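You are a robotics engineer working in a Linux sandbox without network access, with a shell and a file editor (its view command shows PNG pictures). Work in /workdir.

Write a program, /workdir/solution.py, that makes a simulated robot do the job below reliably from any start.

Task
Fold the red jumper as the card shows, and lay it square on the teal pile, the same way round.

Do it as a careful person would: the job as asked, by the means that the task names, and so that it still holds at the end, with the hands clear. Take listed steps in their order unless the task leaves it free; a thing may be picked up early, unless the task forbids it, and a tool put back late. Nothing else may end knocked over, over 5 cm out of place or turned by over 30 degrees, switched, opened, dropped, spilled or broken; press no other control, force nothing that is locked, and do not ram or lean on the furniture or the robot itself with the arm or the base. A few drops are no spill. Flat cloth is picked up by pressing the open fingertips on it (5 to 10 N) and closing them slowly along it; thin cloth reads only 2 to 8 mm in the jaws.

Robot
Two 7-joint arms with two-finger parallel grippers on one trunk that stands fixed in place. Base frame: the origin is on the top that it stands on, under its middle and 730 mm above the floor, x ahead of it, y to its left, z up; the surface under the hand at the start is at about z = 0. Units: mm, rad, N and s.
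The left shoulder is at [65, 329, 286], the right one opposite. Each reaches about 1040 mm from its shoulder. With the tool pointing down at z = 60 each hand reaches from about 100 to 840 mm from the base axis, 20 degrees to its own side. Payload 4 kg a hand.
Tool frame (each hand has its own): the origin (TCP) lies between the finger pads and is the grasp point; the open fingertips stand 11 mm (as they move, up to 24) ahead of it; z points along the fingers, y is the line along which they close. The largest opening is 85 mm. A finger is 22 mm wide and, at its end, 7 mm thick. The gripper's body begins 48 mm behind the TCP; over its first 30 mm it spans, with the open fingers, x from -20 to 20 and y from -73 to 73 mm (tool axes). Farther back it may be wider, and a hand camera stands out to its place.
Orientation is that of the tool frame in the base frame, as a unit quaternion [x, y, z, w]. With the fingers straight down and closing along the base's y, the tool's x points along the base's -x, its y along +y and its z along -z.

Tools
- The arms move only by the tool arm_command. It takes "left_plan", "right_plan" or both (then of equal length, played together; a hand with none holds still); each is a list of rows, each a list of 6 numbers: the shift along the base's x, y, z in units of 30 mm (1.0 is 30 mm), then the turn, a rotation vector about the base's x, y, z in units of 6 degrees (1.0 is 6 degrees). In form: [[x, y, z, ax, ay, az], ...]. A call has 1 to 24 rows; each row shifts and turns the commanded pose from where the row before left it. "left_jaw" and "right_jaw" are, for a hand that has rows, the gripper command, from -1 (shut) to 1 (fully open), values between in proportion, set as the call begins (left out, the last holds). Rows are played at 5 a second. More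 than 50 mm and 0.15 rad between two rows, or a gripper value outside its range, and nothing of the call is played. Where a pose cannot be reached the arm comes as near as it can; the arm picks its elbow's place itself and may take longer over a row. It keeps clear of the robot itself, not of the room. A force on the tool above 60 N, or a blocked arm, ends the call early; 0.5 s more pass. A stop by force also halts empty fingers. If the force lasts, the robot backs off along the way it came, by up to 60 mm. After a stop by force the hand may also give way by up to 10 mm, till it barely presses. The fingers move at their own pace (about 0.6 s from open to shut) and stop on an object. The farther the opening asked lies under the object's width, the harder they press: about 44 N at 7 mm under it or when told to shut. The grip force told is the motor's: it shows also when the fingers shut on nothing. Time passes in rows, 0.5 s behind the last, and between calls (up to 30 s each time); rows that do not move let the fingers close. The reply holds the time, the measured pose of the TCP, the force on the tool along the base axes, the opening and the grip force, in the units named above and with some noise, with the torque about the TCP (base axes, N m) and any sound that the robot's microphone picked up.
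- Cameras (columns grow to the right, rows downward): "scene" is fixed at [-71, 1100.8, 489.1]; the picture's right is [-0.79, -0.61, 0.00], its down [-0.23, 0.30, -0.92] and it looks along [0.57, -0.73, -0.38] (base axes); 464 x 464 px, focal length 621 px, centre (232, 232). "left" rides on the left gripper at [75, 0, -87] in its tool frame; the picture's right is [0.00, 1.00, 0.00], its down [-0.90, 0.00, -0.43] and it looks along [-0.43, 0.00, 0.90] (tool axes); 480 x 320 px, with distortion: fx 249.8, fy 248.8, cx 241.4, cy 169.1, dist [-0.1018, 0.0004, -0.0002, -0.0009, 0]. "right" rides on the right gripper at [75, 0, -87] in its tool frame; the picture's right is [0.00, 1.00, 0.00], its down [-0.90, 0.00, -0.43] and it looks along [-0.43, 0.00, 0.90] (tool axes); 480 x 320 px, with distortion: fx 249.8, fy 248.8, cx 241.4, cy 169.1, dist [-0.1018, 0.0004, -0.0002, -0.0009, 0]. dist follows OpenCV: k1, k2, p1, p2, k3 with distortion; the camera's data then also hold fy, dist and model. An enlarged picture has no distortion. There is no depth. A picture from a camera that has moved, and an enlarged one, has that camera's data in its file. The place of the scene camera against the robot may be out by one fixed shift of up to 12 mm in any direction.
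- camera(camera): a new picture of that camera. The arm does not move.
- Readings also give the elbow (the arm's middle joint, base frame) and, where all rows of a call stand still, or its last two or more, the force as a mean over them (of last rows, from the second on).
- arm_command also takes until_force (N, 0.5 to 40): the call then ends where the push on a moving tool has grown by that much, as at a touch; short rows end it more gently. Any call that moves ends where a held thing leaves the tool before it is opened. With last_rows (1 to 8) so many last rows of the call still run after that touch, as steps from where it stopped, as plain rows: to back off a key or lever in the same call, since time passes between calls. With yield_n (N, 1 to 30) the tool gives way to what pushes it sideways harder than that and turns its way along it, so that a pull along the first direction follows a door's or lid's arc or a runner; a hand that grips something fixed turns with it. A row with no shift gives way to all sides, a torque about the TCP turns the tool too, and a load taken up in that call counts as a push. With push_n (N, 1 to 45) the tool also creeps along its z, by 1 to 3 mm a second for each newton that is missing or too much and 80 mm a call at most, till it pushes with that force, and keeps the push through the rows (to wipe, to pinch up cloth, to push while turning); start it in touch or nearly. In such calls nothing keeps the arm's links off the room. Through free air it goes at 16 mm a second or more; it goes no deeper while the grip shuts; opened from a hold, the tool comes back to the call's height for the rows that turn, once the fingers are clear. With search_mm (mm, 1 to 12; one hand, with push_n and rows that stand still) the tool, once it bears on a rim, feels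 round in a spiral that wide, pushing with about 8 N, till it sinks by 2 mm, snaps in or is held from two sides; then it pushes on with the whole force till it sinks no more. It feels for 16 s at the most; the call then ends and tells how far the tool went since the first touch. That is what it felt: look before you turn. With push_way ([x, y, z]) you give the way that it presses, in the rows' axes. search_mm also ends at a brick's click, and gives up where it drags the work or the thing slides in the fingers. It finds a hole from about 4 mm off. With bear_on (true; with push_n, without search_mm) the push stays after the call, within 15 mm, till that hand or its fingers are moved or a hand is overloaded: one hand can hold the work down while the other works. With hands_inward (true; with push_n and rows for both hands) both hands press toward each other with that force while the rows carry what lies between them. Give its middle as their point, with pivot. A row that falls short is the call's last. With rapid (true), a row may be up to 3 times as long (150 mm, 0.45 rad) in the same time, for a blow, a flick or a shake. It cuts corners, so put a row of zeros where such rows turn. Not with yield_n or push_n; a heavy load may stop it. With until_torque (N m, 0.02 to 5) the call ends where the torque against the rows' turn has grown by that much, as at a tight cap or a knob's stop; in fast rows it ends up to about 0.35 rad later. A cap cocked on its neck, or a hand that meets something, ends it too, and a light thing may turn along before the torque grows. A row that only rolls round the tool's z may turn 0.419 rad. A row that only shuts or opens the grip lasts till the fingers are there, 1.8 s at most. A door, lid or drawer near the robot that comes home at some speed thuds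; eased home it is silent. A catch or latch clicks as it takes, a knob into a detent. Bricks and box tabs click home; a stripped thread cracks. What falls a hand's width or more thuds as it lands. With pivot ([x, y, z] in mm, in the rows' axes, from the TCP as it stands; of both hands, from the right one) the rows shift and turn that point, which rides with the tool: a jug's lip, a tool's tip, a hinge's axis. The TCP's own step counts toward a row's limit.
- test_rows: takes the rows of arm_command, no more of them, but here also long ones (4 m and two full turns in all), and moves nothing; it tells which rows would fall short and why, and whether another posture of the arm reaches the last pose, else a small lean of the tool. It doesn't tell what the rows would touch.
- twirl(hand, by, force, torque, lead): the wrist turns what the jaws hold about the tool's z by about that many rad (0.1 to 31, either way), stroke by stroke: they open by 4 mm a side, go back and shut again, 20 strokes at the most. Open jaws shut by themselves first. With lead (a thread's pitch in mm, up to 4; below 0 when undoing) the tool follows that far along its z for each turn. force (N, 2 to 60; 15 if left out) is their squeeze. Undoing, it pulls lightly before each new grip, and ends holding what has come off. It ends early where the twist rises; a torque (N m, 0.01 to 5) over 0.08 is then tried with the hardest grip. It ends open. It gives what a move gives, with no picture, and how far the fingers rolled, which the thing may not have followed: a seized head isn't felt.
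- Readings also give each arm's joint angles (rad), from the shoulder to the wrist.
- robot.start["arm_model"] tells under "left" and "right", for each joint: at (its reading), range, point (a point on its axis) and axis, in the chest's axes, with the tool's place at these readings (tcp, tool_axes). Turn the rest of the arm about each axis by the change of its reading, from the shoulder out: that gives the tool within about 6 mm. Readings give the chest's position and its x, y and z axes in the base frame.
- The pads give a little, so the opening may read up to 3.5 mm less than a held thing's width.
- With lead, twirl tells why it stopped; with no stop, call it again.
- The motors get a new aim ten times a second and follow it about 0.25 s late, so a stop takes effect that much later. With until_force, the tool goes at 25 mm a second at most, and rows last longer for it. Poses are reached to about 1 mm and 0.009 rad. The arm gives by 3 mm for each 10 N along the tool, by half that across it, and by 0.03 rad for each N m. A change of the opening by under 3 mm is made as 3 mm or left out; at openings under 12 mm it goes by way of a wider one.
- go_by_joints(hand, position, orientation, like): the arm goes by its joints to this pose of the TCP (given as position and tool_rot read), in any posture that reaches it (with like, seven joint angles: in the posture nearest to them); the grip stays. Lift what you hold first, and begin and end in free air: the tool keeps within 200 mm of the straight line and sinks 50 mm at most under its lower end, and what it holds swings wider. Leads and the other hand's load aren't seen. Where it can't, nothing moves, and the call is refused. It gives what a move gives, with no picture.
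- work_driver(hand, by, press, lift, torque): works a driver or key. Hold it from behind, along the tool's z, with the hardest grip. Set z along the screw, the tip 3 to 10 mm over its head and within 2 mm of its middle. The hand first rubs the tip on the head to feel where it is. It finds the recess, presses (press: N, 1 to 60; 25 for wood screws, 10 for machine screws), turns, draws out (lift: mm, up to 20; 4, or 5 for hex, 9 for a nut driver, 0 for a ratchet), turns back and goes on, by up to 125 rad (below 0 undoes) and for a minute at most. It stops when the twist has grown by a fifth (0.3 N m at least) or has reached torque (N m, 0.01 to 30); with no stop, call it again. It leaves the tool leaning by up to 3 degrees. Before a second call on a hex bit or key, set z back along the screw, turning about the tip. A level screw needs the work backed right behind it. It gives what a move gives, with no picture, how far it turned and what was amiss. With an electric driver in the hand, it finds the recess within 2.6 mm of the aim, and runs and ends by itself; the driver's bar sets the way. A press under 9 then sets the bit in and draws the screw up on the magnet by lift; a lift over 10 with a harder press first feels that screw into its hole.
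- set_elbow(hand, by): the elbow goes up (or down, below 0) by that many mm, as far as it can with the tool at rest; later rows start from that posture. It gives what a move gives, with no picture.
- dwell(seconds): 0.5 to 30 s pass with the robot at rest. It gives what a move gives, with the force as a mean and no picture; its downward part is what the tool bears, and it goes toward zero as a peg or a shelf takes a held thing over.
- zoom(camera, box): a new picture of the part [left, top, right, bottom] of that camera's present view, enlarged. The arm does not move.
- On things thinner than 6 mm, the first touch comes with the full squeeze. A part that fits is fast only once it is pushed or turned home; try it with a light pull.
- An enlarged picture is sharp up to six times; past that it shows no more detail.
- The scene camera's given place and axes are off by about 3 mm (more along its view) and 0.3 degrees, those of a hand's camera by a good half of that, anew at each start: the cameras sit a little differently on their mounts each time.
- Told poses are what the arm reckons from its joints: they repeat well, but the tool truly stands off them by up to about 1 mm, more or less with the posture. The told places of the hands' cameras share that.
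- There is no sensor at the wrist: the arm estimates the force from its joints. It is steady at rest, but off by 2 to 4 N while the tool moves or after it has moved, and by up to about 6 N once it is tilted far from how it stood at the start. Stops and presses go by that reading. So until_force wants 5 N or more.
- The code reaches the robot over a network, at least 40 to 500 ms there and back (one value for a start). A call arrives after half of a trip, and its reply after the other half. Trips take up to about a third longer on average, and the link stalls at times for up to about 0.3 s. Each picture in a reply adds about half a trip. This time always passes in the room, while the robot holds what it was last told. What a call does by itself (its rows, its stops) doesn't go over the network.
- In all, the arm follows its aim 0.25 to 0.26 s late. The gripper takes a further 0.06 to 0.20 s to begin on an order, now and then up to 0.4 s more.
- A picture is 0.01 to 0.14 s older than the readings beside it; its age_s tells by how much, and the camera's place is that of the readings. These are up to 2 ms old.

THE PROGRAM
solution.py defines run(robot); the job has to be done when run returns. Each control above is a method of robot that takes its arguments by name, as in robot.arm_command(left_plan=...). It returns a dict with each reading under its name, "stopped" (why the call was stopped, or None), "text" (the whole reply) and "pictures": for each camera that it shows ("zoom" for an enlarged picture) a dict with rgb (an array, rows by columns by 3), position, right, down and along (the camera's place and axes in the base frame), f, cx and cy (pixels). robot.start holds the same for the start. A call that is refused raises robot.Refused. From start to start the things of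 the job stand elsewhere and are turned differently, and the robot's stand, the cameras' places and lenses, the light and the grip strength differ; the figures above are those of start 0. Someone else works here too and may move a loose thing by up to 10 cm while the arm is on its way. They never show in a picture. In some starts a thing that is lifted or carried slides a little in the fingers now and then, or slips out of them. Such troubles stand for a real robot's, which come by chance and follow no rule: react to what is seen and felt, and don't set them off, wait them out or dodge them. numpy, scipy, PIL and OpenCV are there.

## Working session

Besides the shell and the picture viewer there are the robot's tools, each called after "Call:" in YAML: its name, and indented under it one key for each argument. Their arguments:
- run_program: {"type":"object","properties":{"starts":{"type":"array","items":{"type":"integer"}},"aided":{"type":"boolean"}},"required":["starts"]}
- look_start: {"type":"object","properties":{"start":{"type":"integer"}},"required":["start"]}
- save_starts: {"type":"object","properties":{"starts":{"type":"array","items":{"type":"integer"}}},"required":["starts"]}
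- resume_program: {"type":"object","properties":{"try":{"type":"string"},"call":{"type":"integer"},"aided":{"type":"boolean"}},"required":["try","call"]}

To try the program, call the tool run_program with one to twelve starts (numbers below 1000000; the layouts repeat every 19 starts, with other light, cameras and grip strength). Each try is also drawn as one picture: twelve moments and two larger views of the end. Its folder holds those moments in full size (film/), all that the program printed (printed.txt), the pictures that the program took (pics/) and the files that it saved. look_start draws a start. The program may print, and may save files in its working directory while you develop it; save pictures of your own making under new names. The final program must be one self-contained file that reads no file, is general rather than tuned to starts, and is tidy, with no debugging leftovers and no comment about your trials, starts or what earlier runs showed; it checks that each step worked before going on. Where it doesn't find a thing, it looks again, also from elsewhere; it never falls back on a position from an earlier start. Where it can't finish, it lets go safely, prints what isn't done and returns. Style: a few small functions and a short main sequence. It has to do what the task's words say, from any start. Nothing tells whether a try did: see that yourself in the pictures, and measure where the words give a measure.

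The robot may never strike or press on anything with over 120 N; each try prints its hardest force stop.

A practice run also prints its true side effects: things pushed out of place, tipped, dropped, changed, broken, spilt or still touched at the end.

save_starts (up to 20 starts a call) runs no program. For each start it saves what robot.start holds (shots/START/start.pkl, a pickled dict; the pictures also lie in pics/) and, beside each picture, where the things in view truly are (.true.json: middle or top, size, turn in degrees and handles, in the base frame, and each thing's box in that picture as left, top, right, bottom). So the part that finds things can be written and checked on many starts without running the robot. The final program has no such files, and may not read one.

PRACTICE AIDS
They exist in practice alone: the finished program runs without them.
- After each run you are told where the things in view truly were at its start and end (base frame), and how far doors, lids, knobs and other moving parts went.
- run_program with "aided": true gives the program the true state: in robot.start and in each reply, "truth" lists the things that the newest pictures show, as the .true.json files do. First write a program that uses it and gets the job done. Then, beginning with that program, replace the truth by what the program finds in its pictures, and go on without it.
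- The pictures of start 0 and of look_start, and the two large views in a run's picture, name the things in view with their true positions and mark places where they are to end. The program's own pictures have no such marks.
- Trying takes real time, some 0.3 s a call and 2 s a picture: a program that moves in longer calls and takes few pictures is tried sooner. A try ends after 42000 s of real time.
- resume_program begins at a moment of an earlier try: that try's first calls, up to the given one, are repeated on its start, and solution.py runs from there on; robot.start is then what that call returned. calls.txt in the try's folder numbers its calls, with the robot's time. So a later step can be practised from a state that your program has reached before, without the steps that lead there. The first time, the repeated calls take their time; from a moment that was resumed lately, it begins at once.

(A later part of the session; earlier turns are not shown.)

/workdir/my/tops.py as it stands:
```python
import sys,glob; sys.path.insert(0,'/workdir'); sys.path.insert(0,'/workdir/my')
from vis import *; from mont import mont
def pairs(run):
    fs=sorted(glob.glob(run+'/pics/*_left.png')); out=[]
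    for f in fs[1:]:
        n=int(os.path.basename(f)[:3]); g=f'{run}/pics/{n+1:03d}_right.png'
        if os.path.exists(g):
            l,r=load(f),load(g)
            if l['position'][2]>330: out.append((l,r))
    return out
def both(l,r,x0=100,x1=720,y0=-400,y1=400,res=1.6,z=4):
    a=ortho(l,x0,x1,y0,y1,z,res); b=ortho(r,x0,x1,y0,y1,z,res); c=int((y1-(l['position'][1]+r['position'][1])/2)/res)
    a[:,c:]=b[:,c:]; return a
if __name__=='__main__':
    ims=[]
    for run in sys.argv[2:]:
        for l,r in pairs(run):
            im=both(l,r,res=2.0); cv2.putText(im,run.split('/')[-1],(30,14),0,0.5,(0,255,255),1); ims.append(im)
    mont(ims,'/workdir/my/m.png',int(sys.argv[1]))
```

```bash
cd /workdir && head -c 28000 src/d_steps.py
```

```text
# ---------------------------------------------------------------- finding the things

def locate_card(arms):
    """Finds the card, and with it the wall, and lowers the hands clear of the shelf."""
    for camera in ('scene', 'left', 'right', 'scene'):
        card = find_card(arms.picture(camera))
        if card is not None:
            break
    else:
        raise Trouble('the card was not found')
    arms.card = card - [30, 0]
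    arms.move({h: pose((min(p[0], arms.wall - 310), p[1]), 180, p[3]) for h, p in zip(HANDS, map(arms.pose, HANDS))}, jaw=40)
    for h, k in SIDE.items():
        arms.unwind(h, 60 * k)


def locate_pile(arms):
    """Looks for the pile from above, in front of the card, and measures the card from there too."""
    scene = arms.picture('scene')
    teal = largest_patch(sample(scene, redness(scene), GRID, 40) < TEAL, 9)
    before_card = arms.card - [170, 0]
    for xy in [teal.mean(0)] * (len(teal) > 100) + [before_card + [0, y] for y in (0, -130, 130)]:
        picture = look_down(arms, xy)
        card, pile = find_card(picture, arms.card), find_pile(picture)
        arms.card = arms.card if card is None else card
        if pile is not None:
            return pile
    raise Trouble('the teal pile was not found')


def locate_cuffs(arms):
    """Gives the grips on the two outermost tips; on a heap they are turned so that the sleeves untwist when lifted."""
    scene = arms.picture('scene')
    free = (GRID[..., 0] < arms.wall - 50) & (GRID[..., 1] < arms.card[1] - 200)
    heap = largest_patch((sample(scene, redness(scene), GRID, 45) > RED) & free)
    heap = heap if len(heap) > 300 else look(arms, 0)
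    if len(heap) < 300:
        raise Trouble('the red jumper was not found')
    spots = heap.mean(0) + [[30, 110], [30, -110]]
    for _ in range(5):
        arms.move({h: pose(xy, 180, outward(h, xy)) for h, xy in zip(HANDS, spots)})
        log(arms, 'heap')  # dev
        left, right = tips = np.array([find_tip(largest_patch(sample(p, redness(p), GRID, 8) > RED, link=25), way)
                                       for p, way in zip(map(arms.picture, HANDS), (85, -62))])
        say('    tips', left, right)  # dev
        beyond = (tips - spots)[:, 1] * [1, -1]
        if beyond.max() < 15 and beyond.min() > -90 and abs(tips - spots)[:, 0].max() < 130:
            ahead = bearing(left - right) - 90
            if length(left - right) > 300:
                return {'left': pose(left, 0, 90), 'right': pose(right, 0, 90)}
            return {'left': pose(left + 10 * unit(ahead), 0, ahead - 120), 'right': pose(right + 10 * unit(ahead), 0, ahead - 67)}
        out = max((left - right)[1] / 2 + 30, 110)
        spots = np.c_[np.minimum(tips[:, 0], arms.wall - 150), tips[:, 1].mean() + np.array([out, -out])]
    raise Trouble('the cuffs were not found')


def clear_line(arms, pile):
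    """A line along x with room for the spread sleeves on both sides."""
    if arms.wall - 58 - BODY_LENGTH < 150:
        raise Trouble('there is no room to spread it between the robot and the wall')
    corner = min(pile.at(u, v)[1] for u in (-92, 92) for v in (-92, 92))
    return Frame((0, min(max(-10, arms.card[1] - 645), arms.card[1] - 445, corner - 355)), 0)


# ---------------------------------------------------------------- the steps, each with its fault in mm

def pull_between(arms):
    """The force with which the cloth draws the hands together."""
    forces = arms.robot.dwell(seconds=0.8)
    return (forces['right_wrist_force'][1] - forces['left_wrist_force'][1]) / 2


def check_cuffs(arms, y):
    """If a cuff has slipped, trails the jumper over the table by the other one, so that both show again."""
    holding = [h for h in HANDS if arms.width(h) > 0.7]
    if len(holding) == 1:
        hand, k, x = holding[0], SIDE[holding[0]], arms.wall - 370
        arms.move({OTHER[hand]: aside(arms, OTHER[hand], y - 60 * k)})
        arms.move({hand: [pose((x, y + v * k), z, 90) for v, z in ((100, 320), (-150, 300), (-150, 60), (330, 20))]})
    check_held(arms, HANDS)


def lay_out(arms, line):
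    """Hangs the jumper taut by its cuffs and draws it onto the table, the hem folded back toward the robot."""
    grips, y = locate_cuffs(arms), line.origin[1]
    for h in ('right', 'left'):
        arms.unwind(h, grips[h][3])
    pinch(arms, grips, 30, press=-0.5)
    show_truth(arms)  # dev
    cuff = {'left': y + 343, 'right': y - 273}
    start, end = np.interp(abs(y + 35), [60, 100], [146, 130]), np.clip(arms.wall - 285, 347, 430)

    def draw(*way):
        ways = {h: [pose((x, cuff[h] + out * k), z, 90 - turn * k, (lean, 0)) for x, out, z, turn, lean in way] for h, k in SIDE.items()}
        arms.move({h: [shifted(p, (-arms.overlap(p[:3], 33), 0)) for p in ways[h]] for h in HANDS})
        if V['drop'] and way[0][1] == 27: arms.hold([V['drop']], 40); arms.hold([V['drop']], 0); V['drop'] = 0  # dev
        check_cuffs(arms, y)
    arms.move({h: [shifted(g, (-25, 0), 100), pose((min(390, arms.wall - 320), (g[1] + cuff[h]) / 2), 200, (g[3] + 100) / 2)]
               for h, g in grips.items()})
    log(arms, 'lift', True)  # dev
    for h in (h for h in HANDS if arms.swing(h) < -25):
        arms.unwind(h)
    draw((start, 0, 325, 0, -48))
    log(arms, 'slack', True)  # dev
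    slack = pull_between(arms)
    for _ in range(4):
        draw((start, 27, 325, 0, -48))
        pull = pull_between(arms) - slack
        log(arms, f'up {slack:.1f} {pull:.1f}')  # dev
        if pull > V['taut'] or cuff['right'] < y - 310:
            break
        cuff['right'] -= 15
    cuff['right'] += np.clip(8 * (pull - 3.6), 0, 22)
    draw((start, 0, 315, 20, -46))
    arms.hold(HANDS, None)
    draw((start + 3, 0, 180, 20, -30), (end - 17, 4, 35, 20, 0), (end, 4, 12, 20, 0))
    log(arms, 'drawn', True)  # dev
    arms.hold(HANDS, 40)


def turn_hem_out(arms, line, points):
    """Takes the hem by its corners and lays it over, away from the robot."""
    if not 140 < edge(points, 0, 1, -60, 60) - edge(points, 0, -1, -60, 60) < 270 or np.ptp(points[:, 1]) < 500:
        raise Trouble('the corners of the hem were not found')
    middle = np.median(points[:, 1])
    points = points[abs(points[:, 1] - middle) < 180]
    crease, grips = edge(points, 0, 1, middle - 90, middle + 90), {}
    outer = 'left' if line.at(0, middle)[1] > 0 else 'right'
    for h, k in SIDE.items():
        v = points[np.argmax(points @ [-1, 0.8 * k]), 1] - 16 * k
        xy = line.at(edge(points, 0, -1, v - 10, v + 10) + 24, v)
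        grips[h] = pose(xy, 0, outward(h, xy) if h == outer else 90 * SIDE[outer], (4, 0))
    say('    hem', *[g[:2] for g in grips.values()], crease)  # dev
    pinch(arms, grips, 34, line.u)
    (x, y), across = (grips['left'] + grips['right'])[:2] / 2, (grips['left'] - grips['right'])[:2]
    half, radius = length(across)[0] / 2 + 3, np.clip(crease - x, 170, 190)
    end, straight = min(crease + radius + 20, arms.wall - 90), y - radius * across[0] / across[1]

    def draw(*way):
        arms.move({h: [pose((x, y + half * k), z, 90 * SIDE[outer], (lean, 0)) for x, y, z, lean in way] for h, k in SIDE.items()})
    draw((x + 0.3 * radius, y, 0.5 * radius, 0), (crease, straight, 0.95 * radius, 0),
         (crease + 0.7 * radius, straight, 0.65 * radius, 0), (end, straight, 8, -10))
    log(arms, 'flipped')  # dev
    arms.hold(HANDS, 22)
    draw(*[(end + x, straight, 6, 0) for x in (12, 24, 36)])


def spread(arms, line, _):
    """Spreads the jumper face down, its neck toward the robot."""
    lay_out(arms, line)
    turn_hem_out(arms, line, line.local(look(arms, line.origin[1])))


def wall_fault(points, wall):
    """How much too near to the wall the hem is, or would be if the body lay flat."""
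    return max(points[:, 0].max(), points[:, 0].min() + BODY_LENGTH + 5) - (wall - 58)


def spread_fault(points, wall):
    """How much is missing of the length or the width; where the wall is in the way, the body may lie in a wave."""
    wave, points = np.clip(wall_fault(points, wall), 0, 65), find_body(points).local(points)
    neck = points[:, 0].min()
    return max(neck - 14 - wave, *(least - min(sides(points, u) * [1, -1]) for u, least in ((neck + 39, 70), (260, 115), (340, 92))))


def draw_back(arms, line, points):
    """Draws the spread jumper away from the wall by its shoulders."""
    body, by = find_body(points + line.origin), wall_fault(points, arms.wall) + 16
    neck = body.local(points + line.origin)[:, 0].min()
    grips = {h: pose(body.at(neck + 48, 88 * k), 0, body.angle + 90 * k, 6 * body.u - 6 * k * body.v) for h, k in SIDE.items()}
    arms.move({h: shifted(g, z=130) for h, g in grips.items()})
    pinch(arms, grips, 34, body.u)
    arms.move({h: [shifted(g, -by / 2 * body.u, 16), shifted(g, -by * body.u, 8) + pose((0, 0), 0, 0, 10 * body.u)]
               for h, g in grips.items()}, step=25)
    let_go(arms, HANDS, -30 * body.u)


def side_excess(points, k):
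    """How far that side stands out beyond its fold line, at the shoulder, at the hem and between them."""
    return [max(k * sides(points, u)) - limit for u, limit in
            ((48, FOLD_AT_SHOULDER + 18), (BODY_LENGTH - 17, FOLD_AT_HEM + 18), (260, FOLD_AT_HEM + 16))]


def stroke_side(arms, body, hand):
    """Strokes the middle of a folded side inward where it stands up."""
    k = SIDE[hand]
    arms.move({OTHER[hand]: aside(arms, OTHER[hand], body.origin[1])})
    arms.move({hand: [pose(body.at(255, k * v), z, body.angle + 90 * k) for v, z in ((135, 120), (135, 20), (80, 17), (35, 12), (35, 90))]},
              jaw=44, step=30)


def fold_side(arms, body, points, hand):
    """Folds that hand's side of the body in, by the shoulder and the corner of the hem."""
    k, y, other = SIDE[hand], body.origin[1], OTHER[hand]
    inward, folds = -k * body.v, []
    for excess, (u, out, line, z, lean) in zip(side_excess(points, k), (
            (62, SHOULDER_OUT, FOLD_AT_SHOULDER, 16, 6),
            (BODY_LENGTH - 17, min(max(k * sides(points, BODY_LENGTH - 17)), 140), FOLD_AT_HEM, 11, 0))):
        flap = out - 26 - line
        grip = pose(body.at(u, k * (line + flap)), 0, body.angle, 6 * inward)
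        if excess > 0:
            folds.append((grip, pose(body.at(u, k * (line - max(flap, 12))), z, body.angle, -25 * inward + lean * body.u), max(flap, 8) + 10))
    if not folds:
        return stroke_side(arms, body, hand)
    jobs = dict(zip((hand, other), folds))
    if other in jobs:
        arms.move({hand: shifted(folds[0][0], (0, 30 * k), 130), other: pose((arms.wall - 210, y - 130 * k), 170, body.angle)})
        arms.move({other: shifted(folds[1][0], z=100)})
    else:
        arms.move({hand: shifted(folds[0][0], z=150), other: aside(arms, other, y)})
    pinch(arms, {h: job[0] for h, job in jobs.items()}, 36, inward)
    ways = {h: list(arc(arms.pose(h), *job[1:])) for h, job in jobs.items()}
    if other in jobs:
        ways = {hand: [arms.pose(hand)] * V['lead'] + ways[hand], other: ways[other] + ways[other][-1:] * V['lead']}
    arms.move(ways, step=30)
    let_go(arms, jobs, 32 * inward)
    if other in jobs:
        arms.move({other: pose((arms.wall - 240, y - 160 * k), 170, 0), hand: pose((folds[0][0][0], y + 160 * k), 150, 0)})


def side_fault(points, hand):
    return max(side_excess(points, SIDE[hand]))


def lay_sleeve(arms, body, points, hand):
    """Swings the sleeve over by its cuff and lays it down along the body."""
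    k = SIDE[hand]
    cuff, direction = find_cuff(points, k)
    root, start = np.array([42, k * (2 * FOLD_AT_SHOULDER - SHOULDER_OUT)]), cuff - 24 * unit(direction)
    (du, dv), radius = start - root, length(start - root)[0]
    final = -k * np.degrees(np.arcsin(min((abs(root[1]) + 38) / radius, 0.5)))
    heading, turn, along = body.angle + direction - 90 * k, 180 * k - direction + final, unit(body.angle + final)
    inward = -unit(body.angle + direction)
    grip = pose(body.at(*start), 0, heading, 6 * inward)
    arms.move({hand: shifted(grip, z=130), OTHER[hand]: aside(arms, OTHER[hand], body.origin[1])})
    pinch(arms, {hand: grip}, 36, inward)
    way = [pose(body.at(*(root + [du - 4, out * dv])), up * abs(dv), heading + part * turn)
           for out, up, part in ((0.88, 0.3, 0.05), (0.58, 0.7, 0.25), (0, 0.9, 0.5))]
    for part in (0.35, 0.7):
        ray = (1 - part) * np.array([du, 0, abs(dv)]) + part * radius * np.array([*unit(final), 0])
        ray *= 0.93 * radius / length(ray)
        way.append(pose(body.at(*(root + ray[:2])), ray[2] + 8, heading + turn * (1 + part) / 2, -15 * part * along))
    way.append(pose(body.at(*(root + (radius - 3) * unit(final))), 15, heading + turn, -20 * along))
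    arms.move({hand: way}, step=35)
    let_go(arms, [hand], 25 * along)


def sleeve_fault(points, hand):
    return np.sort(SIDE[hand] * points[:, 1])[-40] - 125


def fold_hem(arms, body, points):
    """Folds the hem up to the shoulders."""
    upper, lower = sides(points, 55).mean(), sides(points, BODY_LENGTH - 14).mean()
    u = points[abs(points[:, 1] - upper) < 60, 0].min() + V['land'] + 26
    hem = {h: edge(points, 0, 1, lower + 62 * k - 10, lower + 62 * k + 10) - 26 for h, k in SIDE.items()}
    arms.move({h: pose((arms.wall - 320, body.origin[1] + 130 * k), 120, 90 * k) for h, k in SIDE.items()})
    pinch(arms, {h: pose(body.at(hem[h], lower + 62 * k), 0, body.angle + 90 * k, -6 * body.u - 10 * k * body.v)
                 for h, k in SIDE.items()}, 36, -body.u)
    arms.move({h: arc(arms.pose(h), pose(body.at(u, upper + 62 * k), 23, body.angle + 90 * k, 22 * body.u - 10 * k * body.v),
                      0.43 * (hem[h] - u), 8) for h, k in SIDE.items()}, step=35)
    let_go(arms, HANDS, -34 * body.u, 28)


def hem_fault(points):
    return np.ptp(points[:, 0]) - 225


def repeat(arms, frame, points, step, fault, *hand):
    """Does a step until a new look shows that it worked, and gives the jumper's points in the frame."""
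    for _ in range(3):
        try:
            step(arms, frame, points, *hand)
        except Trouble:
            say(traceback.format_exc().splitlines()[-1])  # dev
            put_down(arms)
        points = frame.local(look(arms, frame.origin[1]))
        try:
            left_over = fault(points, *hand)
        except Trouble:
            left_over = np.inf
        say('   ', step.__name__, *hand, 'fault', np.round(left_over), widths(points) if len(points) else '')  # dev
        if left_over <= 0:
            return points
    if left_over > 25:
        raise Trouble(f"the step '{step.__name__.replace('_', ' ')}' did not work")
    return points


def carry(arms, way, jaw=0):
    """Takes the hands side by side through (place, height, direction, lean along it, how far the cloth is laid over).

    A leaning hand holds the cloth by one corner of its fingertips, so that corner is put in place.
    """
    goals = {h: [] for h in HANDS}
    for xy, z, angle, lean, over in way:
        frame, (up, ahead) = Frame(xy, angle), unit(90 * over)
        poses = {h: pose(frame.at(0, V['apart'] * k), z, angle + 90, lean * frame.u - (1 + 11 * k) * frame.v) for h, k in SIDE.items()}
        turns, resting = arms.eased({h: np.array([p, p]) for h, p in poses.items()}), arms.touching(poses, jaw, -z)
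        for h, p in poses.items():
            corner = V['corner'] * abs(turns[h][1].apply([1, 0, 0]) @ [*(ahead * frame.u), up])
            lag = corner * ahead + over * V['lag'] * abs(turns[h][1].apply([1, 0, 0])[2])
            goals[h].append(shifted(p, -lag * frame.u, over * (resting[h][2] - z) - corner * up))
    arms.move(goals, jaw, step=35, turn=6)


def take_packet(arms, packet, width):
    """Pinches all layers at the collar end, one hand after the other so that each can stand upright."""
    grips = {h: pose(packet.at(0, 65 * k), 0, packet.angle + 90, 7 * packet.u) for h, k in SIDE.items()}
    arms.move({h: pose((arms.wall - 380, packet.origin[1] + 160 * k), 170, 90 if k > 0 else 0) for h, k in SIDE.items()})
    arms.unwind('right', 90)
    arms.unwind('left')
    pinch(arms, {'left': grips['left']}, width, packet.u, 1.5)
    lean = arms.leant('right', shifted(grips['right'], -width / 2 * packet.u))[4:] - 20 * packet.v
    arms.move({'left': pose(grips['left'][:2], 17, packet.angle + 90, lean)})
    pinch(arms, {'right': grips['right']}, width, packet.u, 1.5)


def turn_onto_pile(arms, body, points, pile):
    """Lifts the folded jumper by its collar end and lays it over onto the pile, face up."""
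    top, end, bite = points[:, 0].min(), edge(points, 0, 1, -40, 40), V['land'] + V['bite']
    middle = (sides(points, top + 90).mean() + sides(points, end - 30).mean()) / 2
    packet, hang = Frame(body.at(top + bite, middle), body.angle), end - top - bite + 5
    take_packet(arms, packet, bite + 4)
    carry(arms, [(packet.at(u, 0), z, packet.angle, 0, 0) for u, z in ((15, 65), (55, 130), (80, 180), (80, 240))])
    log(arms, 'lifted'); snap(arms, 'left'); show_truth(arms)  # dev
    check_held(arms, HANDS)
    pile, down = Frame(pile.at(0, -3), pile.angle), V['down'] + 0.27 * max(10 - pile.angle, 0)
    carry(arms, [((max(arms.wall - 400, 250), (packet.origin[1] + pile.origin[1]) / 2), 255, pile.angle / 2, 0, 0),
                 (pile.at(-20, 0), 260, pile.angle, 0, 0), (pile.at(down, 0), hang + 90, pile.angle, 0, 0)])
    log(arms, 'over'); snap(arms, 'scene')  # dev
    last = down + hang + V['more']
    carry(arms, [(pile.at(down + on * (last - down), 0), 63 + up * (hang - 4), pile.angle, V['roll'] * min(1.3 * on, 1), on)
                 for on, up in ((0.03, 1), (0.3, 0.83), (0.62, 0.55), (0.88, 0.24), (1, 0))])
    log(arms, 'placed'); snap(arms, 'scene'); show_truth(arms)  # dev
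    carry(arms, [(pile.at(last, 0), 59, pile.angle, V['roll'], 1)], 28)
    carry(arms, [(pile.at(last + u, 0), z, pile.angle, lean, 1) for u, z, lean in
                 ((25, V['out_z'], V['out_roll']), (bite + 5, V['out_z'] - 2, V['out_roll']), (bite + 5, 150, -10))], 28)
    arms.move({'right': aside(arms, 'right', pile.origin[1] - 100) + pose((0, 0), 0, 90), 'left': pose(pile.at(0, 40), 240, 90)})


def stroke(arms, pile, way, width, **manner):
    """Takes the left hand's open fingertips, side by side across the pile, through (u, v, z, turn)."""
    poses = [pose(pile.at(u, v), z + 1 - drawn_back(width), pile.angle + turn, -6 * pile.u) for u, v, z, turn in way]
    arms.move({'left': [arms.leant('left', p, NEAREST + 16) for p in poses]}, jaw=width, **manner)


def comb(arms, pile):
    """Strokes over the collar, so that it unfolds and spreads."""
    stroke(arms, pile, [(u, 0, z, 0) for u, z in ((V['comb'], 140), (V['comb'], 67), (40, 66))], 44, step=30)
    stroke(arms, pile, [(u, 0, z, 0) for u, z in ((50, 63), (60, 62), (90, 62), (90, 140))], 85, step=30)


def draw_out(arms, pile):
    """Draws the top layer out to length and its collar to the middle; once the pile comes along, it is taut."""
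    before = np.inf
    if V['shear']:  # dev
        picture = look_down(arms, pile.origin); report(arms, pile, picture); line = find_band(picture, pile)[0]; say('    shear from', find_collar(picture, pile, line), 'by', V['shear'])  # dev
        stroke(arms, pile, [(line + 25, 0, z, 0) for z in (150, V['draw_z'], V['draw_z'])], 85, pressing=True)  # dev
        stroke(arms, pile, [(line + 25, V['shear'], V['draw_z'], 0)], 85, step=12, pressing=True)  # dev
        stroke(arms, pile, [(line + 25, V['shear'], 140, 0)], 85)  # dev
    for _ in range(3):
        picture = look_down(arms, pile.origin)
        report(arms, pile, picture)  # dev
        (line, skew), moved = find_band(picture, pile), pile_shift(picture, pile)
        short, off = V['line'] + moved - line, find_collar(picture, pile, line)
        say('    band', round(line), round(skew), 'moved', round(moved), 'collar', off)  # dev
        if (short < 6 and abs(off) < 9) or moved > before + 6:
            return
        start, pull, before = line + V['draw_u'], np.clip(1.15 * short + 4, 0, 42), moved
        stroke(arms, pile, [(start, off, z, np.clip(skew, -pull, pull)) for z in (150, V['draw_z'], V['draw_z'])], 85, pressing=True)
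        log(arms, 'press')  # dev
        stroke(arms, pile, [(start + pull, -0.3 * off, V['draw_z'], 0)], 85, step=12, pressing=True)
        log(arms, 'drew')  # dev
        stroke(arms, pile, [(start + pull, -0.3 * off, 140, 0)], 85)


def pat(arms, pile):
    """Presses the fold flat."""
    for v in (48, -48):
        above, on = (V['pat_u'], v, 130, 0), (V['pat_u'], v, V['pat_z'] + 2, 0)
        stroke(arms, pile, [above], 48)
        stroke(arms, pile, [on, on], 48, step=25)
        log(arms, 'pat')  # dev
        stroke(arms, pile, [above], 48)


def fold_jumper(arms):
    locate_card(arms)
    pile = locate_pile(arms)
    line = clear_line(arms, pile)
    say('variant', V, 'card', arms.card, 'pile', pile.origin, pile.angle, 'y', line.origin[1])  # dev
    points = repeat(arms, line, None, spread, lambda points: spread_fault(points, arms.wall))
    if wall_fault(points, arms.wall) > 0:
        points = repeat(arms, line, points, draw_back, lambda points: wall_fault(points, arms.wall))
    body = find_body(points + line.origin)
    points = body.local(points + line.origin)
    say('    frame', body.origin, body.angle, widths(points))  # dev
    for step, fault in ((fold_side, side_fault), (lay_sleeve, sleeve_fault)):
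        for hand in HANDS:
            points = repeat(arms, body, points, step, fault, hand)
    points = repeat(arms, body, points, fold_hem, hem_fault)
    pile = locate_pile(arms)
    turn_onto_pile(arms, body, points, pile)
    report(arms, pile, look_down(arms, pile.origin))  # dev
    comb(arms, pile)
    draw_out(arms, pile)
    pat(arms, pile)
    picture = look_down(arms, pile.origin)
    report(arms, pile, picture, True)  # dev
    if misfit(picture, pile) > 25:
        raise Trouble('it does not lie square on the pile')


def run(robot):
    arms = Arms(robot)
    arms = Arms(Spy(robot))  # dev
    try:
        fold_jumper(arms)
    except (Trouble, Knock, robot.Refused) as trouble:
        say(traceback.format_exc())  # dev
        if arms.card is not None:
            put_down(arms)
        print(f'The jumper is not folded onto the pile: {trouble}')
```

```bash
cd /workdir && tail -c +28001 src/d_steps.py; cat src/z_dev.py; cat src/v.py; cat build.sh
```

```text
# ================================================================ dev
import os, time, builtins, traceback
START=int(os.getcwd().split('start')[-1].split('_')[0]) if 'start' in os.getcwd() else int(os.environ.get('START',17))
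_log=open('log.txt','a') if 'start' in os.getcwd() else None
_t0=time.time()
np.set_printoptions(suppress=True,precision=1,linewidth=200,legacy='1.25')
def say(*a): builtins.print(*a,file=_log,flush=True)
def log(arms,tag,q=False):
    r=arms.state; arms.tag=tag; ps={h:arms.pose(h) for h in HANDS}
    for h in HANDS: ps[h][:3]-=arms.sunk[h]
    say(f"[{tag}] t={r['time_s']} real={time.time()-_t0:.0f}",*[f"{h[0]}:{ps[h].round().astype(int).tolist()} F{np.round(r[h+'_wrist_force']).astype(int).tolist()} w{r[h+'_width']} sw{arms.swing(h)}" for h in HANDS])
    if q:
        for h in HANDS: say('     ',h,r[h+'_joint angles'],r[h+'_elbow'])
class Spy:
    def __init__(s,robot): s.r=robot; s.start=robot.start; s.Refused=robot.Refused; s.known={}; s.n=0
    def __getattr__(s,name):
        def call(**kw):
            try: r=getattr(s.r,name)(**kw)
            except s.Refused as e: say('   REFUSED',name,e); raise
            for t in r.get('truth',[]): s.known[t['name']+(' top' if t['centre'][2]>30 and 'teal' in t['name'] else '')]=t
            bad=[f'{k}: {v}' for k,v in r.items() if 'out of reach' in k]
            if r.get('stopped') or (bad and name!='set_elbow'): say('   TROUBLE',name,r.get('stopped'),bad,[(r[h+'_position'],r[h+'_joint angles'],r[h+'_elbow']) for h in HANDS])
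            return r
        return call
def show_truth(arms):
    t=arms.robot.known.get('red jumper')
    if t: say('    truth',*[f"{k}={np.array(t[k]).astype(int).tolist()}" for k in ('centre','own_corners','neck','top_z') if k in t],t.get('lies_open'))
def snap(arms,*cams):
    for c in cams: arms.picture(c)
def widths(q):
    out=[]
    for u in (30,55,100,160,220,280,340):
        try: out.append(f'{u}:{edge(q,1,1,u-8,u+8):.0f}/{edge(q,1,-1,u-8,u+8):.0f}')
        except Trouble: pass
    return ' '.join(out)+f' ends {q[:,0].min():.0f} {q[:,0].max():.0f}'
def report(arms,pile,picture,last=False):
    q=pile.local(largest_patch(sample(picture,redness(picture),GRID,76)>RED,15)); log(arms,'end')
    t=arms.robot.known.get('red jumper'); more=''
    if t: more=f"neck {pile.local(np.array(t['neck'][:2]))} z{t['neck'][2]} top {t['top_z']} cz {t['centre'][2]}"
    say('RESULT u',*[f'{edge(q,0,k,-70,70):.0f}' for k in (-1,1)],'v',*[f'{edge(q,1,k,-70,70):.0f}' for k in (-1,1)],'box',q.min(0),q.max(0),more,'pile',*pile.origin.round(),round(pile.angle))
    if t: say('    corners',pile.local(np.array(t['corners'])[:,:2]).round().tolist())
    if last:
        for n,t in arms.robot.known.items():
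            if 'jumper' in n: say('    FINAL',n,{k:v for k,v in t.items() if k not in ('box',)})
        say('misfit',misfit(picture,pile))
        arms.move({'left':pose(pile.at(-10,170),100,pile.angle+90,-50*pile.v)},jaw=85); arms.picture('left'); arms.picture('scene')
_run=run
def run(robot):
    try: _run(robot)
    except Exception: say(traceback.format_exc())
V=dict(lead=3,shear=0,taut=2.6,drop=0,comb=20,land=24,bite=36,apart=66,corner=16,lag=11,down=-106,more=0,roll=-45,out_z=61,out_roll=-12,line=12,draw_u=25,draw_z=56.5,pat_u=-55,pat_z=59)
#!/bin/sh
cd /workdir; cat src/a_motion.py src/b_vision.py > core.py; cat src/a_motion.py src/b_vision.py src/c_hands.py src/d_steps.py src/z_dev.py src/v.py > solution.py
```

```bash
cd /workdir
grep -v "^\[\(down\|shut\|look\|laid\)" runs/036_start959/log.txt | cut -c1-220 | head -80; ls runs/036_start959/pics | head -80; cat my/looks.py
```

```text
variant {'lead': 3, 'shear': 0, 'taut': 2.6, 'drop': 0, 'comb': 20, 'land': 24, 'bite': 36, 'apart': 66, 'corner': 16, 'lag': 11, 'down': -106, 'more': 0, 'roll': -45, 'out_z': 61, 'out_roll': -12, 'line': 12, 'draw_u': 
[heap] t=27.6 real=19 l:[495, 384, 180, 90, 0, 0] F[2, 0, -3] w39.9 sw5 r:[494, 164, 180, -89, 0, 0] F[0, 0, 0] w39.9 sw-5
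    tips [463.  350.8] [530.  191.3]
    truth centre=[460, 272, 23] own_corners=[[475, 372, 7], [549, 190, 9], [484, 230, 8], [405, 265, 3]] neck=[524, 298, 2] top_z=87 0.19
[lift] t=52.7 real=232 l:[390, 374, 201, 1, 0, 0] F[0, -1, -1] w3.1 sw-3 r:[390, -14, 200, 28, 0, 0] F[0, 0, 0] w5.2 sw10
      left [0.176, 0.162, 0.356, 1.976, -0.061, 1.021, 0.183] [130.1, 323.0, 701.1]
      right [0.545, 0.452, -0.318, 1.58, 0.15, 1.136, -0.408] [218.1, -241.0, 664.8]
    elbow right 10 -> -12 [391. -13. 534.] cost 1 gap 381
    elbow right -4 -> -12 [399. -93. 565.] cost 1 gap 466
    elbow got -4
    elbow right -2 -> -12 [ 398. -160.  566.] cost 1 gap 536
    elbow got -3
[slack] t=62.9 real=468 l:[136, 395, 324, 90, -48, 0] F[1, -3, 0] w2.8 sw-5 r:[135, -222, 325, 90, -48, 0] F[-2, 3, 0] w4.9 sw-1
      left [0.333, 0.138, 0.604, 1.969, 0.154, 1.864, -1.288] [119.9, 315.9, 702.0]
      right [0.513, 0.155, 0.227, 1.929, -0.251, 1.874, 1.326] [121.0, -302.1, 701.1]
    elbow right -1 -> -12 [ 384. -223.  548.] cost 1 gap 564
    elbow got -1
[up 2.7 -0.2] t=66.6 real=580 l:[136, 420, 325, 90, -48, 0] F[-1, -3, -1] w2.8 sw-6 r:[136, -248, 325, 90, -48, 0] F[-2, 3, -1] w4.9 sw-1
    elbow right -1 -> -12 [ 384. -249.  549.] cost 1 gap 574
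    elbow got -1
[up 2.7 0.6] t=70.4 real=655 l:[136, 421, 325, 90, -48, 0] F[0, -3, -1] w2.8 sw-6 r:[136, -264, 325, 90, -48, 0] F[0, 4, 0] w4.9 sw-1
    elbow right -1 -> -12 [ 384. -262.  548.] cost 1 gap 576
    elbow got -1
[up 2.7 2.4] t=74.1 real=737 l:[136, 420, 325, 90, -48, 0] F[0, -5, 0] w2.8 sw-6 r:[136, -279, 325, 90, -48, 0] F[-1, 6, 1] w4.9 sw-1
    elbow right -1 -> -12 [ 384. -279.  548.] cost 1 gap 579
    elbow got -1
[up 2.7 4.5] t=77.9 real=837 l:[135, 421, 325, 90, -48, 0] F[0, -7, 0] w2.8 sw-6 r:[135, -294, 325, 90, -48, 0] F[-2, 7, 0] w4.9 sw-2
    elbow right -2 -> -12 [ 383. -294.  548.] cost 1 gap 583
    elbow got -2
    elbow right -1 -> -12 [ 376. -261.  548.] cost 1 gap 579
    elbow got -1
    elbow right -1 -> -12 [ 376. -261.  547.] cost 1 gap 579
    elbow got -1
[drawn] t=89.7 real=1050 l:[430, 398, 12, 70, 0, 0] F[0, 0, 0] w2.8 sw-10 r:[430, -264, 12, 110, 0, 0] F[0, 0, 1] w4.5 sw-5
      left [0.058, 0.63, 0.335, 2.091, -0.419, 0.492, -0.632] [309.0, 320.9, 625.1]
      right [0.312, 0.613, 0.194, 2.098, -0.26, 0.45, 2.007] [293.1, -260.1, 629.0]
    elbow right -2 -> -12 [ 391. -264.  504.] cost 1 gap 599
    elbow got -4
    elbow right -1 -> -12 [ 366. -139.  624.] cost 1 gap 393
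    elbow got -1
    truth centre=[365, 47, 6] own_corners=[[412, 389, 26], [452, -257, 10], [309, -107, 1], [327, 197, 1]] neck=[274, 50, 2] top_z=27 0.63
    hem [253.3 154. ] [239.3 -38. ] 420.7
[flipped] t=130.1 real=1219 l:[616, 145, 8, 90, -10, 0] F[2, 1, -1] w2.4 sw10 r:[615, -54, 9, 90, -10, 0] F[-1, 0, 0] w2.8 sw32
    truth centre=[441, 44, 5] own_corners=[[414, 386, 26], [454, -257, 10], [327, -113, 6], [328, 195, 2]] neck=[278, 41, 2] top_z=27 0.9
    spread fault -21.0 280:34/-62 340:174/-183 ends 276 642
    frame [287.3  44.3] -0.5537751991627687 30:125/-128 55:194/-181 100:262/-294 160:337/-328 220:142/-143 280:133/-133 340:119/-122 ends -11 355
    truth centre=[441, 23, 6] own_corners=[[414, 305, 25], [454, -257, 10], [327, -113, 6], [336, 100, 35]] neck=[278, 41, 2] top_z=35 0.79
    fold_side left fault 13.0 30:72/-129 55:102/-181 100:207/-294 160:177/-334 220:105/-143 280:102/-133 340:86/-121 ends -11 355
    elbow right 2 -> -12 [349. -51. 502.] cost 1 gap 191
    elbow right 4 -> -12 [ 427. -225.  489.] cost 1 gap 329
    elbow right 1 -> -12 [ 390. -225.  505.] cost 1 gap 399
    truth centre=[441, 23, 6] own_corners=[[414, 305, 25], [454, -257, 10], [327, -113, 6], [337, 100, 35]] neck=[278, 41, 2] top_z=35 0.79
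    fold_side left fault 13.0 30:72/-128 55:100/-180 100:208/-294 160:178/-336 220:99/-143 280:103/-132 340:90/-122 ends -11 356
    elbow right 1 -> -12 [351. -50. 502.] cost 1 gap 190
    elbow right 4 -> -12 [ 427. -223.  489.] cost 1 gap 326
    elbow right 0 -> -12 [ 390. -223.  504.] cost 1 gap 398
    truth centre=[441, 23, 6] own_corners=[[414, 305, 25], [454, -257, 10], [327, -113, 6], [337, 99, 35]] neck=[278, 41, 2] top_z=35 0.79
    fold_side left fault 11.0 30:73/-129 55:102/-180 100:208/-294 160:178/-336 220:99/-143 280:103/-132 340:90/-121 ends -11 355
    truth centre=[442, 42, 7] own_corners=[[414, 305, 25], [465, -215, 10], [329, -14, 26], [337, 99, 35]] neck=[279, 40, 2] top_z=35 0.67
    fold_side right fault 1.0 30:72/-92 55:100/-100 100:207/-224 160:177/-288 220:99/-95 280:103/-89 340:91/-82 ends -10 359
    truth centre=[444, 48, 7] own_corners=[[414, 305, 25], [467, -208, 10], [335, -11, 24], [337, 99, 35]] neck=[282, 36, 3] top_z=35 0.64
    fold_side right fault -17.0 30:71/-94 55:102/-95 100:208/-192 160:178/-278 220:103/-77 280:108/-68 340:96/-66 ends -8 359
    elbow right -2 -> -12 [349. -49. 502.] cost 1 gap 188
    elbow got -4
    elbow right -3 -> -12 [ 380. -116.  498.] cost 1 gap 335
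    elbow got -4
    elbow right -3 -> -12 [ 402. -171.  494.] cost 1 gap 453
    elbow got -5
    elbow right -5 -> -12 [ 391. -225.  504.] cost 0 gap 401
    elbow got -5
    truth centre=[463, 10, 9] own_corners=[[570, -9, 18], [467, -208, 10], [342, -10, 23], [357, 71, 32]] neck=[287, 32, 2] top_z=45 0.55
    lay_sleeve left fault -12.0 30:64/-94 55:76/-97 100:86/-189 160:97/-278 220:104/-81 280:115/-74 340:112/-70 ends -4 363
    elbow right -5 -> -15 [350. -50. 502.] cost 1 gap 188
    elbow right -6 -> -15 [ 390. -120.  489.] cost 1 gap 343
    elbow right -3 -> -12 [ 459. -245.  463.] cost 1 gap 593
    truth centre=[477, 45, 11] own_corners=[[570, -9, 18], [569, 52, 15], [345, 6, 18], [357, 71, 32]] neck=[287, 32, 2] top_z=45 0.45
    lay_sleeve right fault -31.0 30:64/-94 55:76/-97 100:85/-72 160:97/-89 220:105/-81 280:116/-72 340:112/-70 ends -4 363
    truth centre=[410, 41, 18] own_corners=[[447, 4, 12], [425, 45, 24], [343, 7, 13], [353, 67, 21]] neck=[286, 33, 2] top_z=52 0.25
    fold_hem fault -26.0 30:82/-96 55:94/-97 100:108/-77 160:101/-89 ends -4 195
[lifted] t=404.7 real=2686 l:[424, 115, 237, 90, 0, -12] F[0, -1, -3] w3.8 sw16 r:[423, -18, 237, 89, 0, 10] F[1, -2, -1] w5.2 sw11
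000_left.json
000_left.png
000_right.json
000_right.png
000_scene.json
000_scene.png
001_scene.json
001_scene.png
007_scene.json
007_scene.png
009_left.json
009_left.png
010_scene.json
010_scene.png
012_left.json
012_left.png
013_right.json
013_right.png
073_left.json
073_left.png
074_right.json
074_right.png
089_left.json
089_left.png
090_right.json
090_right.png
106_left.json
106_left.png
107_right.json
107_right.png
122_left.json
122_left.png
123_right.json
123_right.png
137_left.json
137_left.png
138_right.json
138_right.png
154_left.json
154_left.png
155_right.json
155_right.png
163_left.json
163_left.png
164_right.json
164_right.png
184_left.json
184_left.png
185_right.json
185_right.png
208_left.json
208_left.png
209_right.json
209_right.png
224_left.json
224_left.png
225_right.json
225_right.png
227_scene.json
227_scene.png
229_left.json
229_left.png
241_left.json
241_left.png
243_scene.json
243_scene.png
245_scene.json
245_scene.png
250_left.json
250_left.png
254_left.json
254_left.png
260_left.json
260_left.png
265_left.json
265_left.png
274_left.json
274_left.png
276_left.json
276_left.png
"""looks.py cols prefix "starts" idx... : top views of look pairs, centred on the look line. env BOX=(x0,x1,dy0,dy1) RES"""
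import sys,glob,re; sys.path.insert(0,'/workdir'); sys.path.insert(0,'/workdir/my')
from tops import *
from stage import runs,pairs
if __name__=='__main__':
    ims=[]; box=eval(os.environ.get('BOX','(150,720,-400,400)')); res=float(os.environ.get('RES',1.7)); only=sys.argv[3].split()
    for run in runs(sys.argv[2]):
        s=run.split('start')[-1]
        if only and s not in only: continue
        ps=pairs(run)
        for i in sys.argv[4:]:
            i=int(i)
            if i>=len(ps) or -i>len(ps): continue
            l,r=ps[i]; y=(l['position'][1]+r['position'][1])/2
            im=both(l,r,box[0],box[1],round(y)+box[2],round(y)+box[3],res=res,z=float(os.environ.get('Z',6))); im=(255*(im/255.)**0.7).astype(np.uint8)
            cv2.putText(im,f'{s} #{i}',(30,14),0,0.5,(255,0,0),1); ims.append(im)
    mont(ims,'/workdir/my/m.png',int(sys.argv[1]))
```

```bash
cd /workdir && BOX="(230,690,-370,400)" RES=1.7 python3 my/looks.py 3 036 "959" 1 2 4 6 7 8
```

```text
(no output)
```

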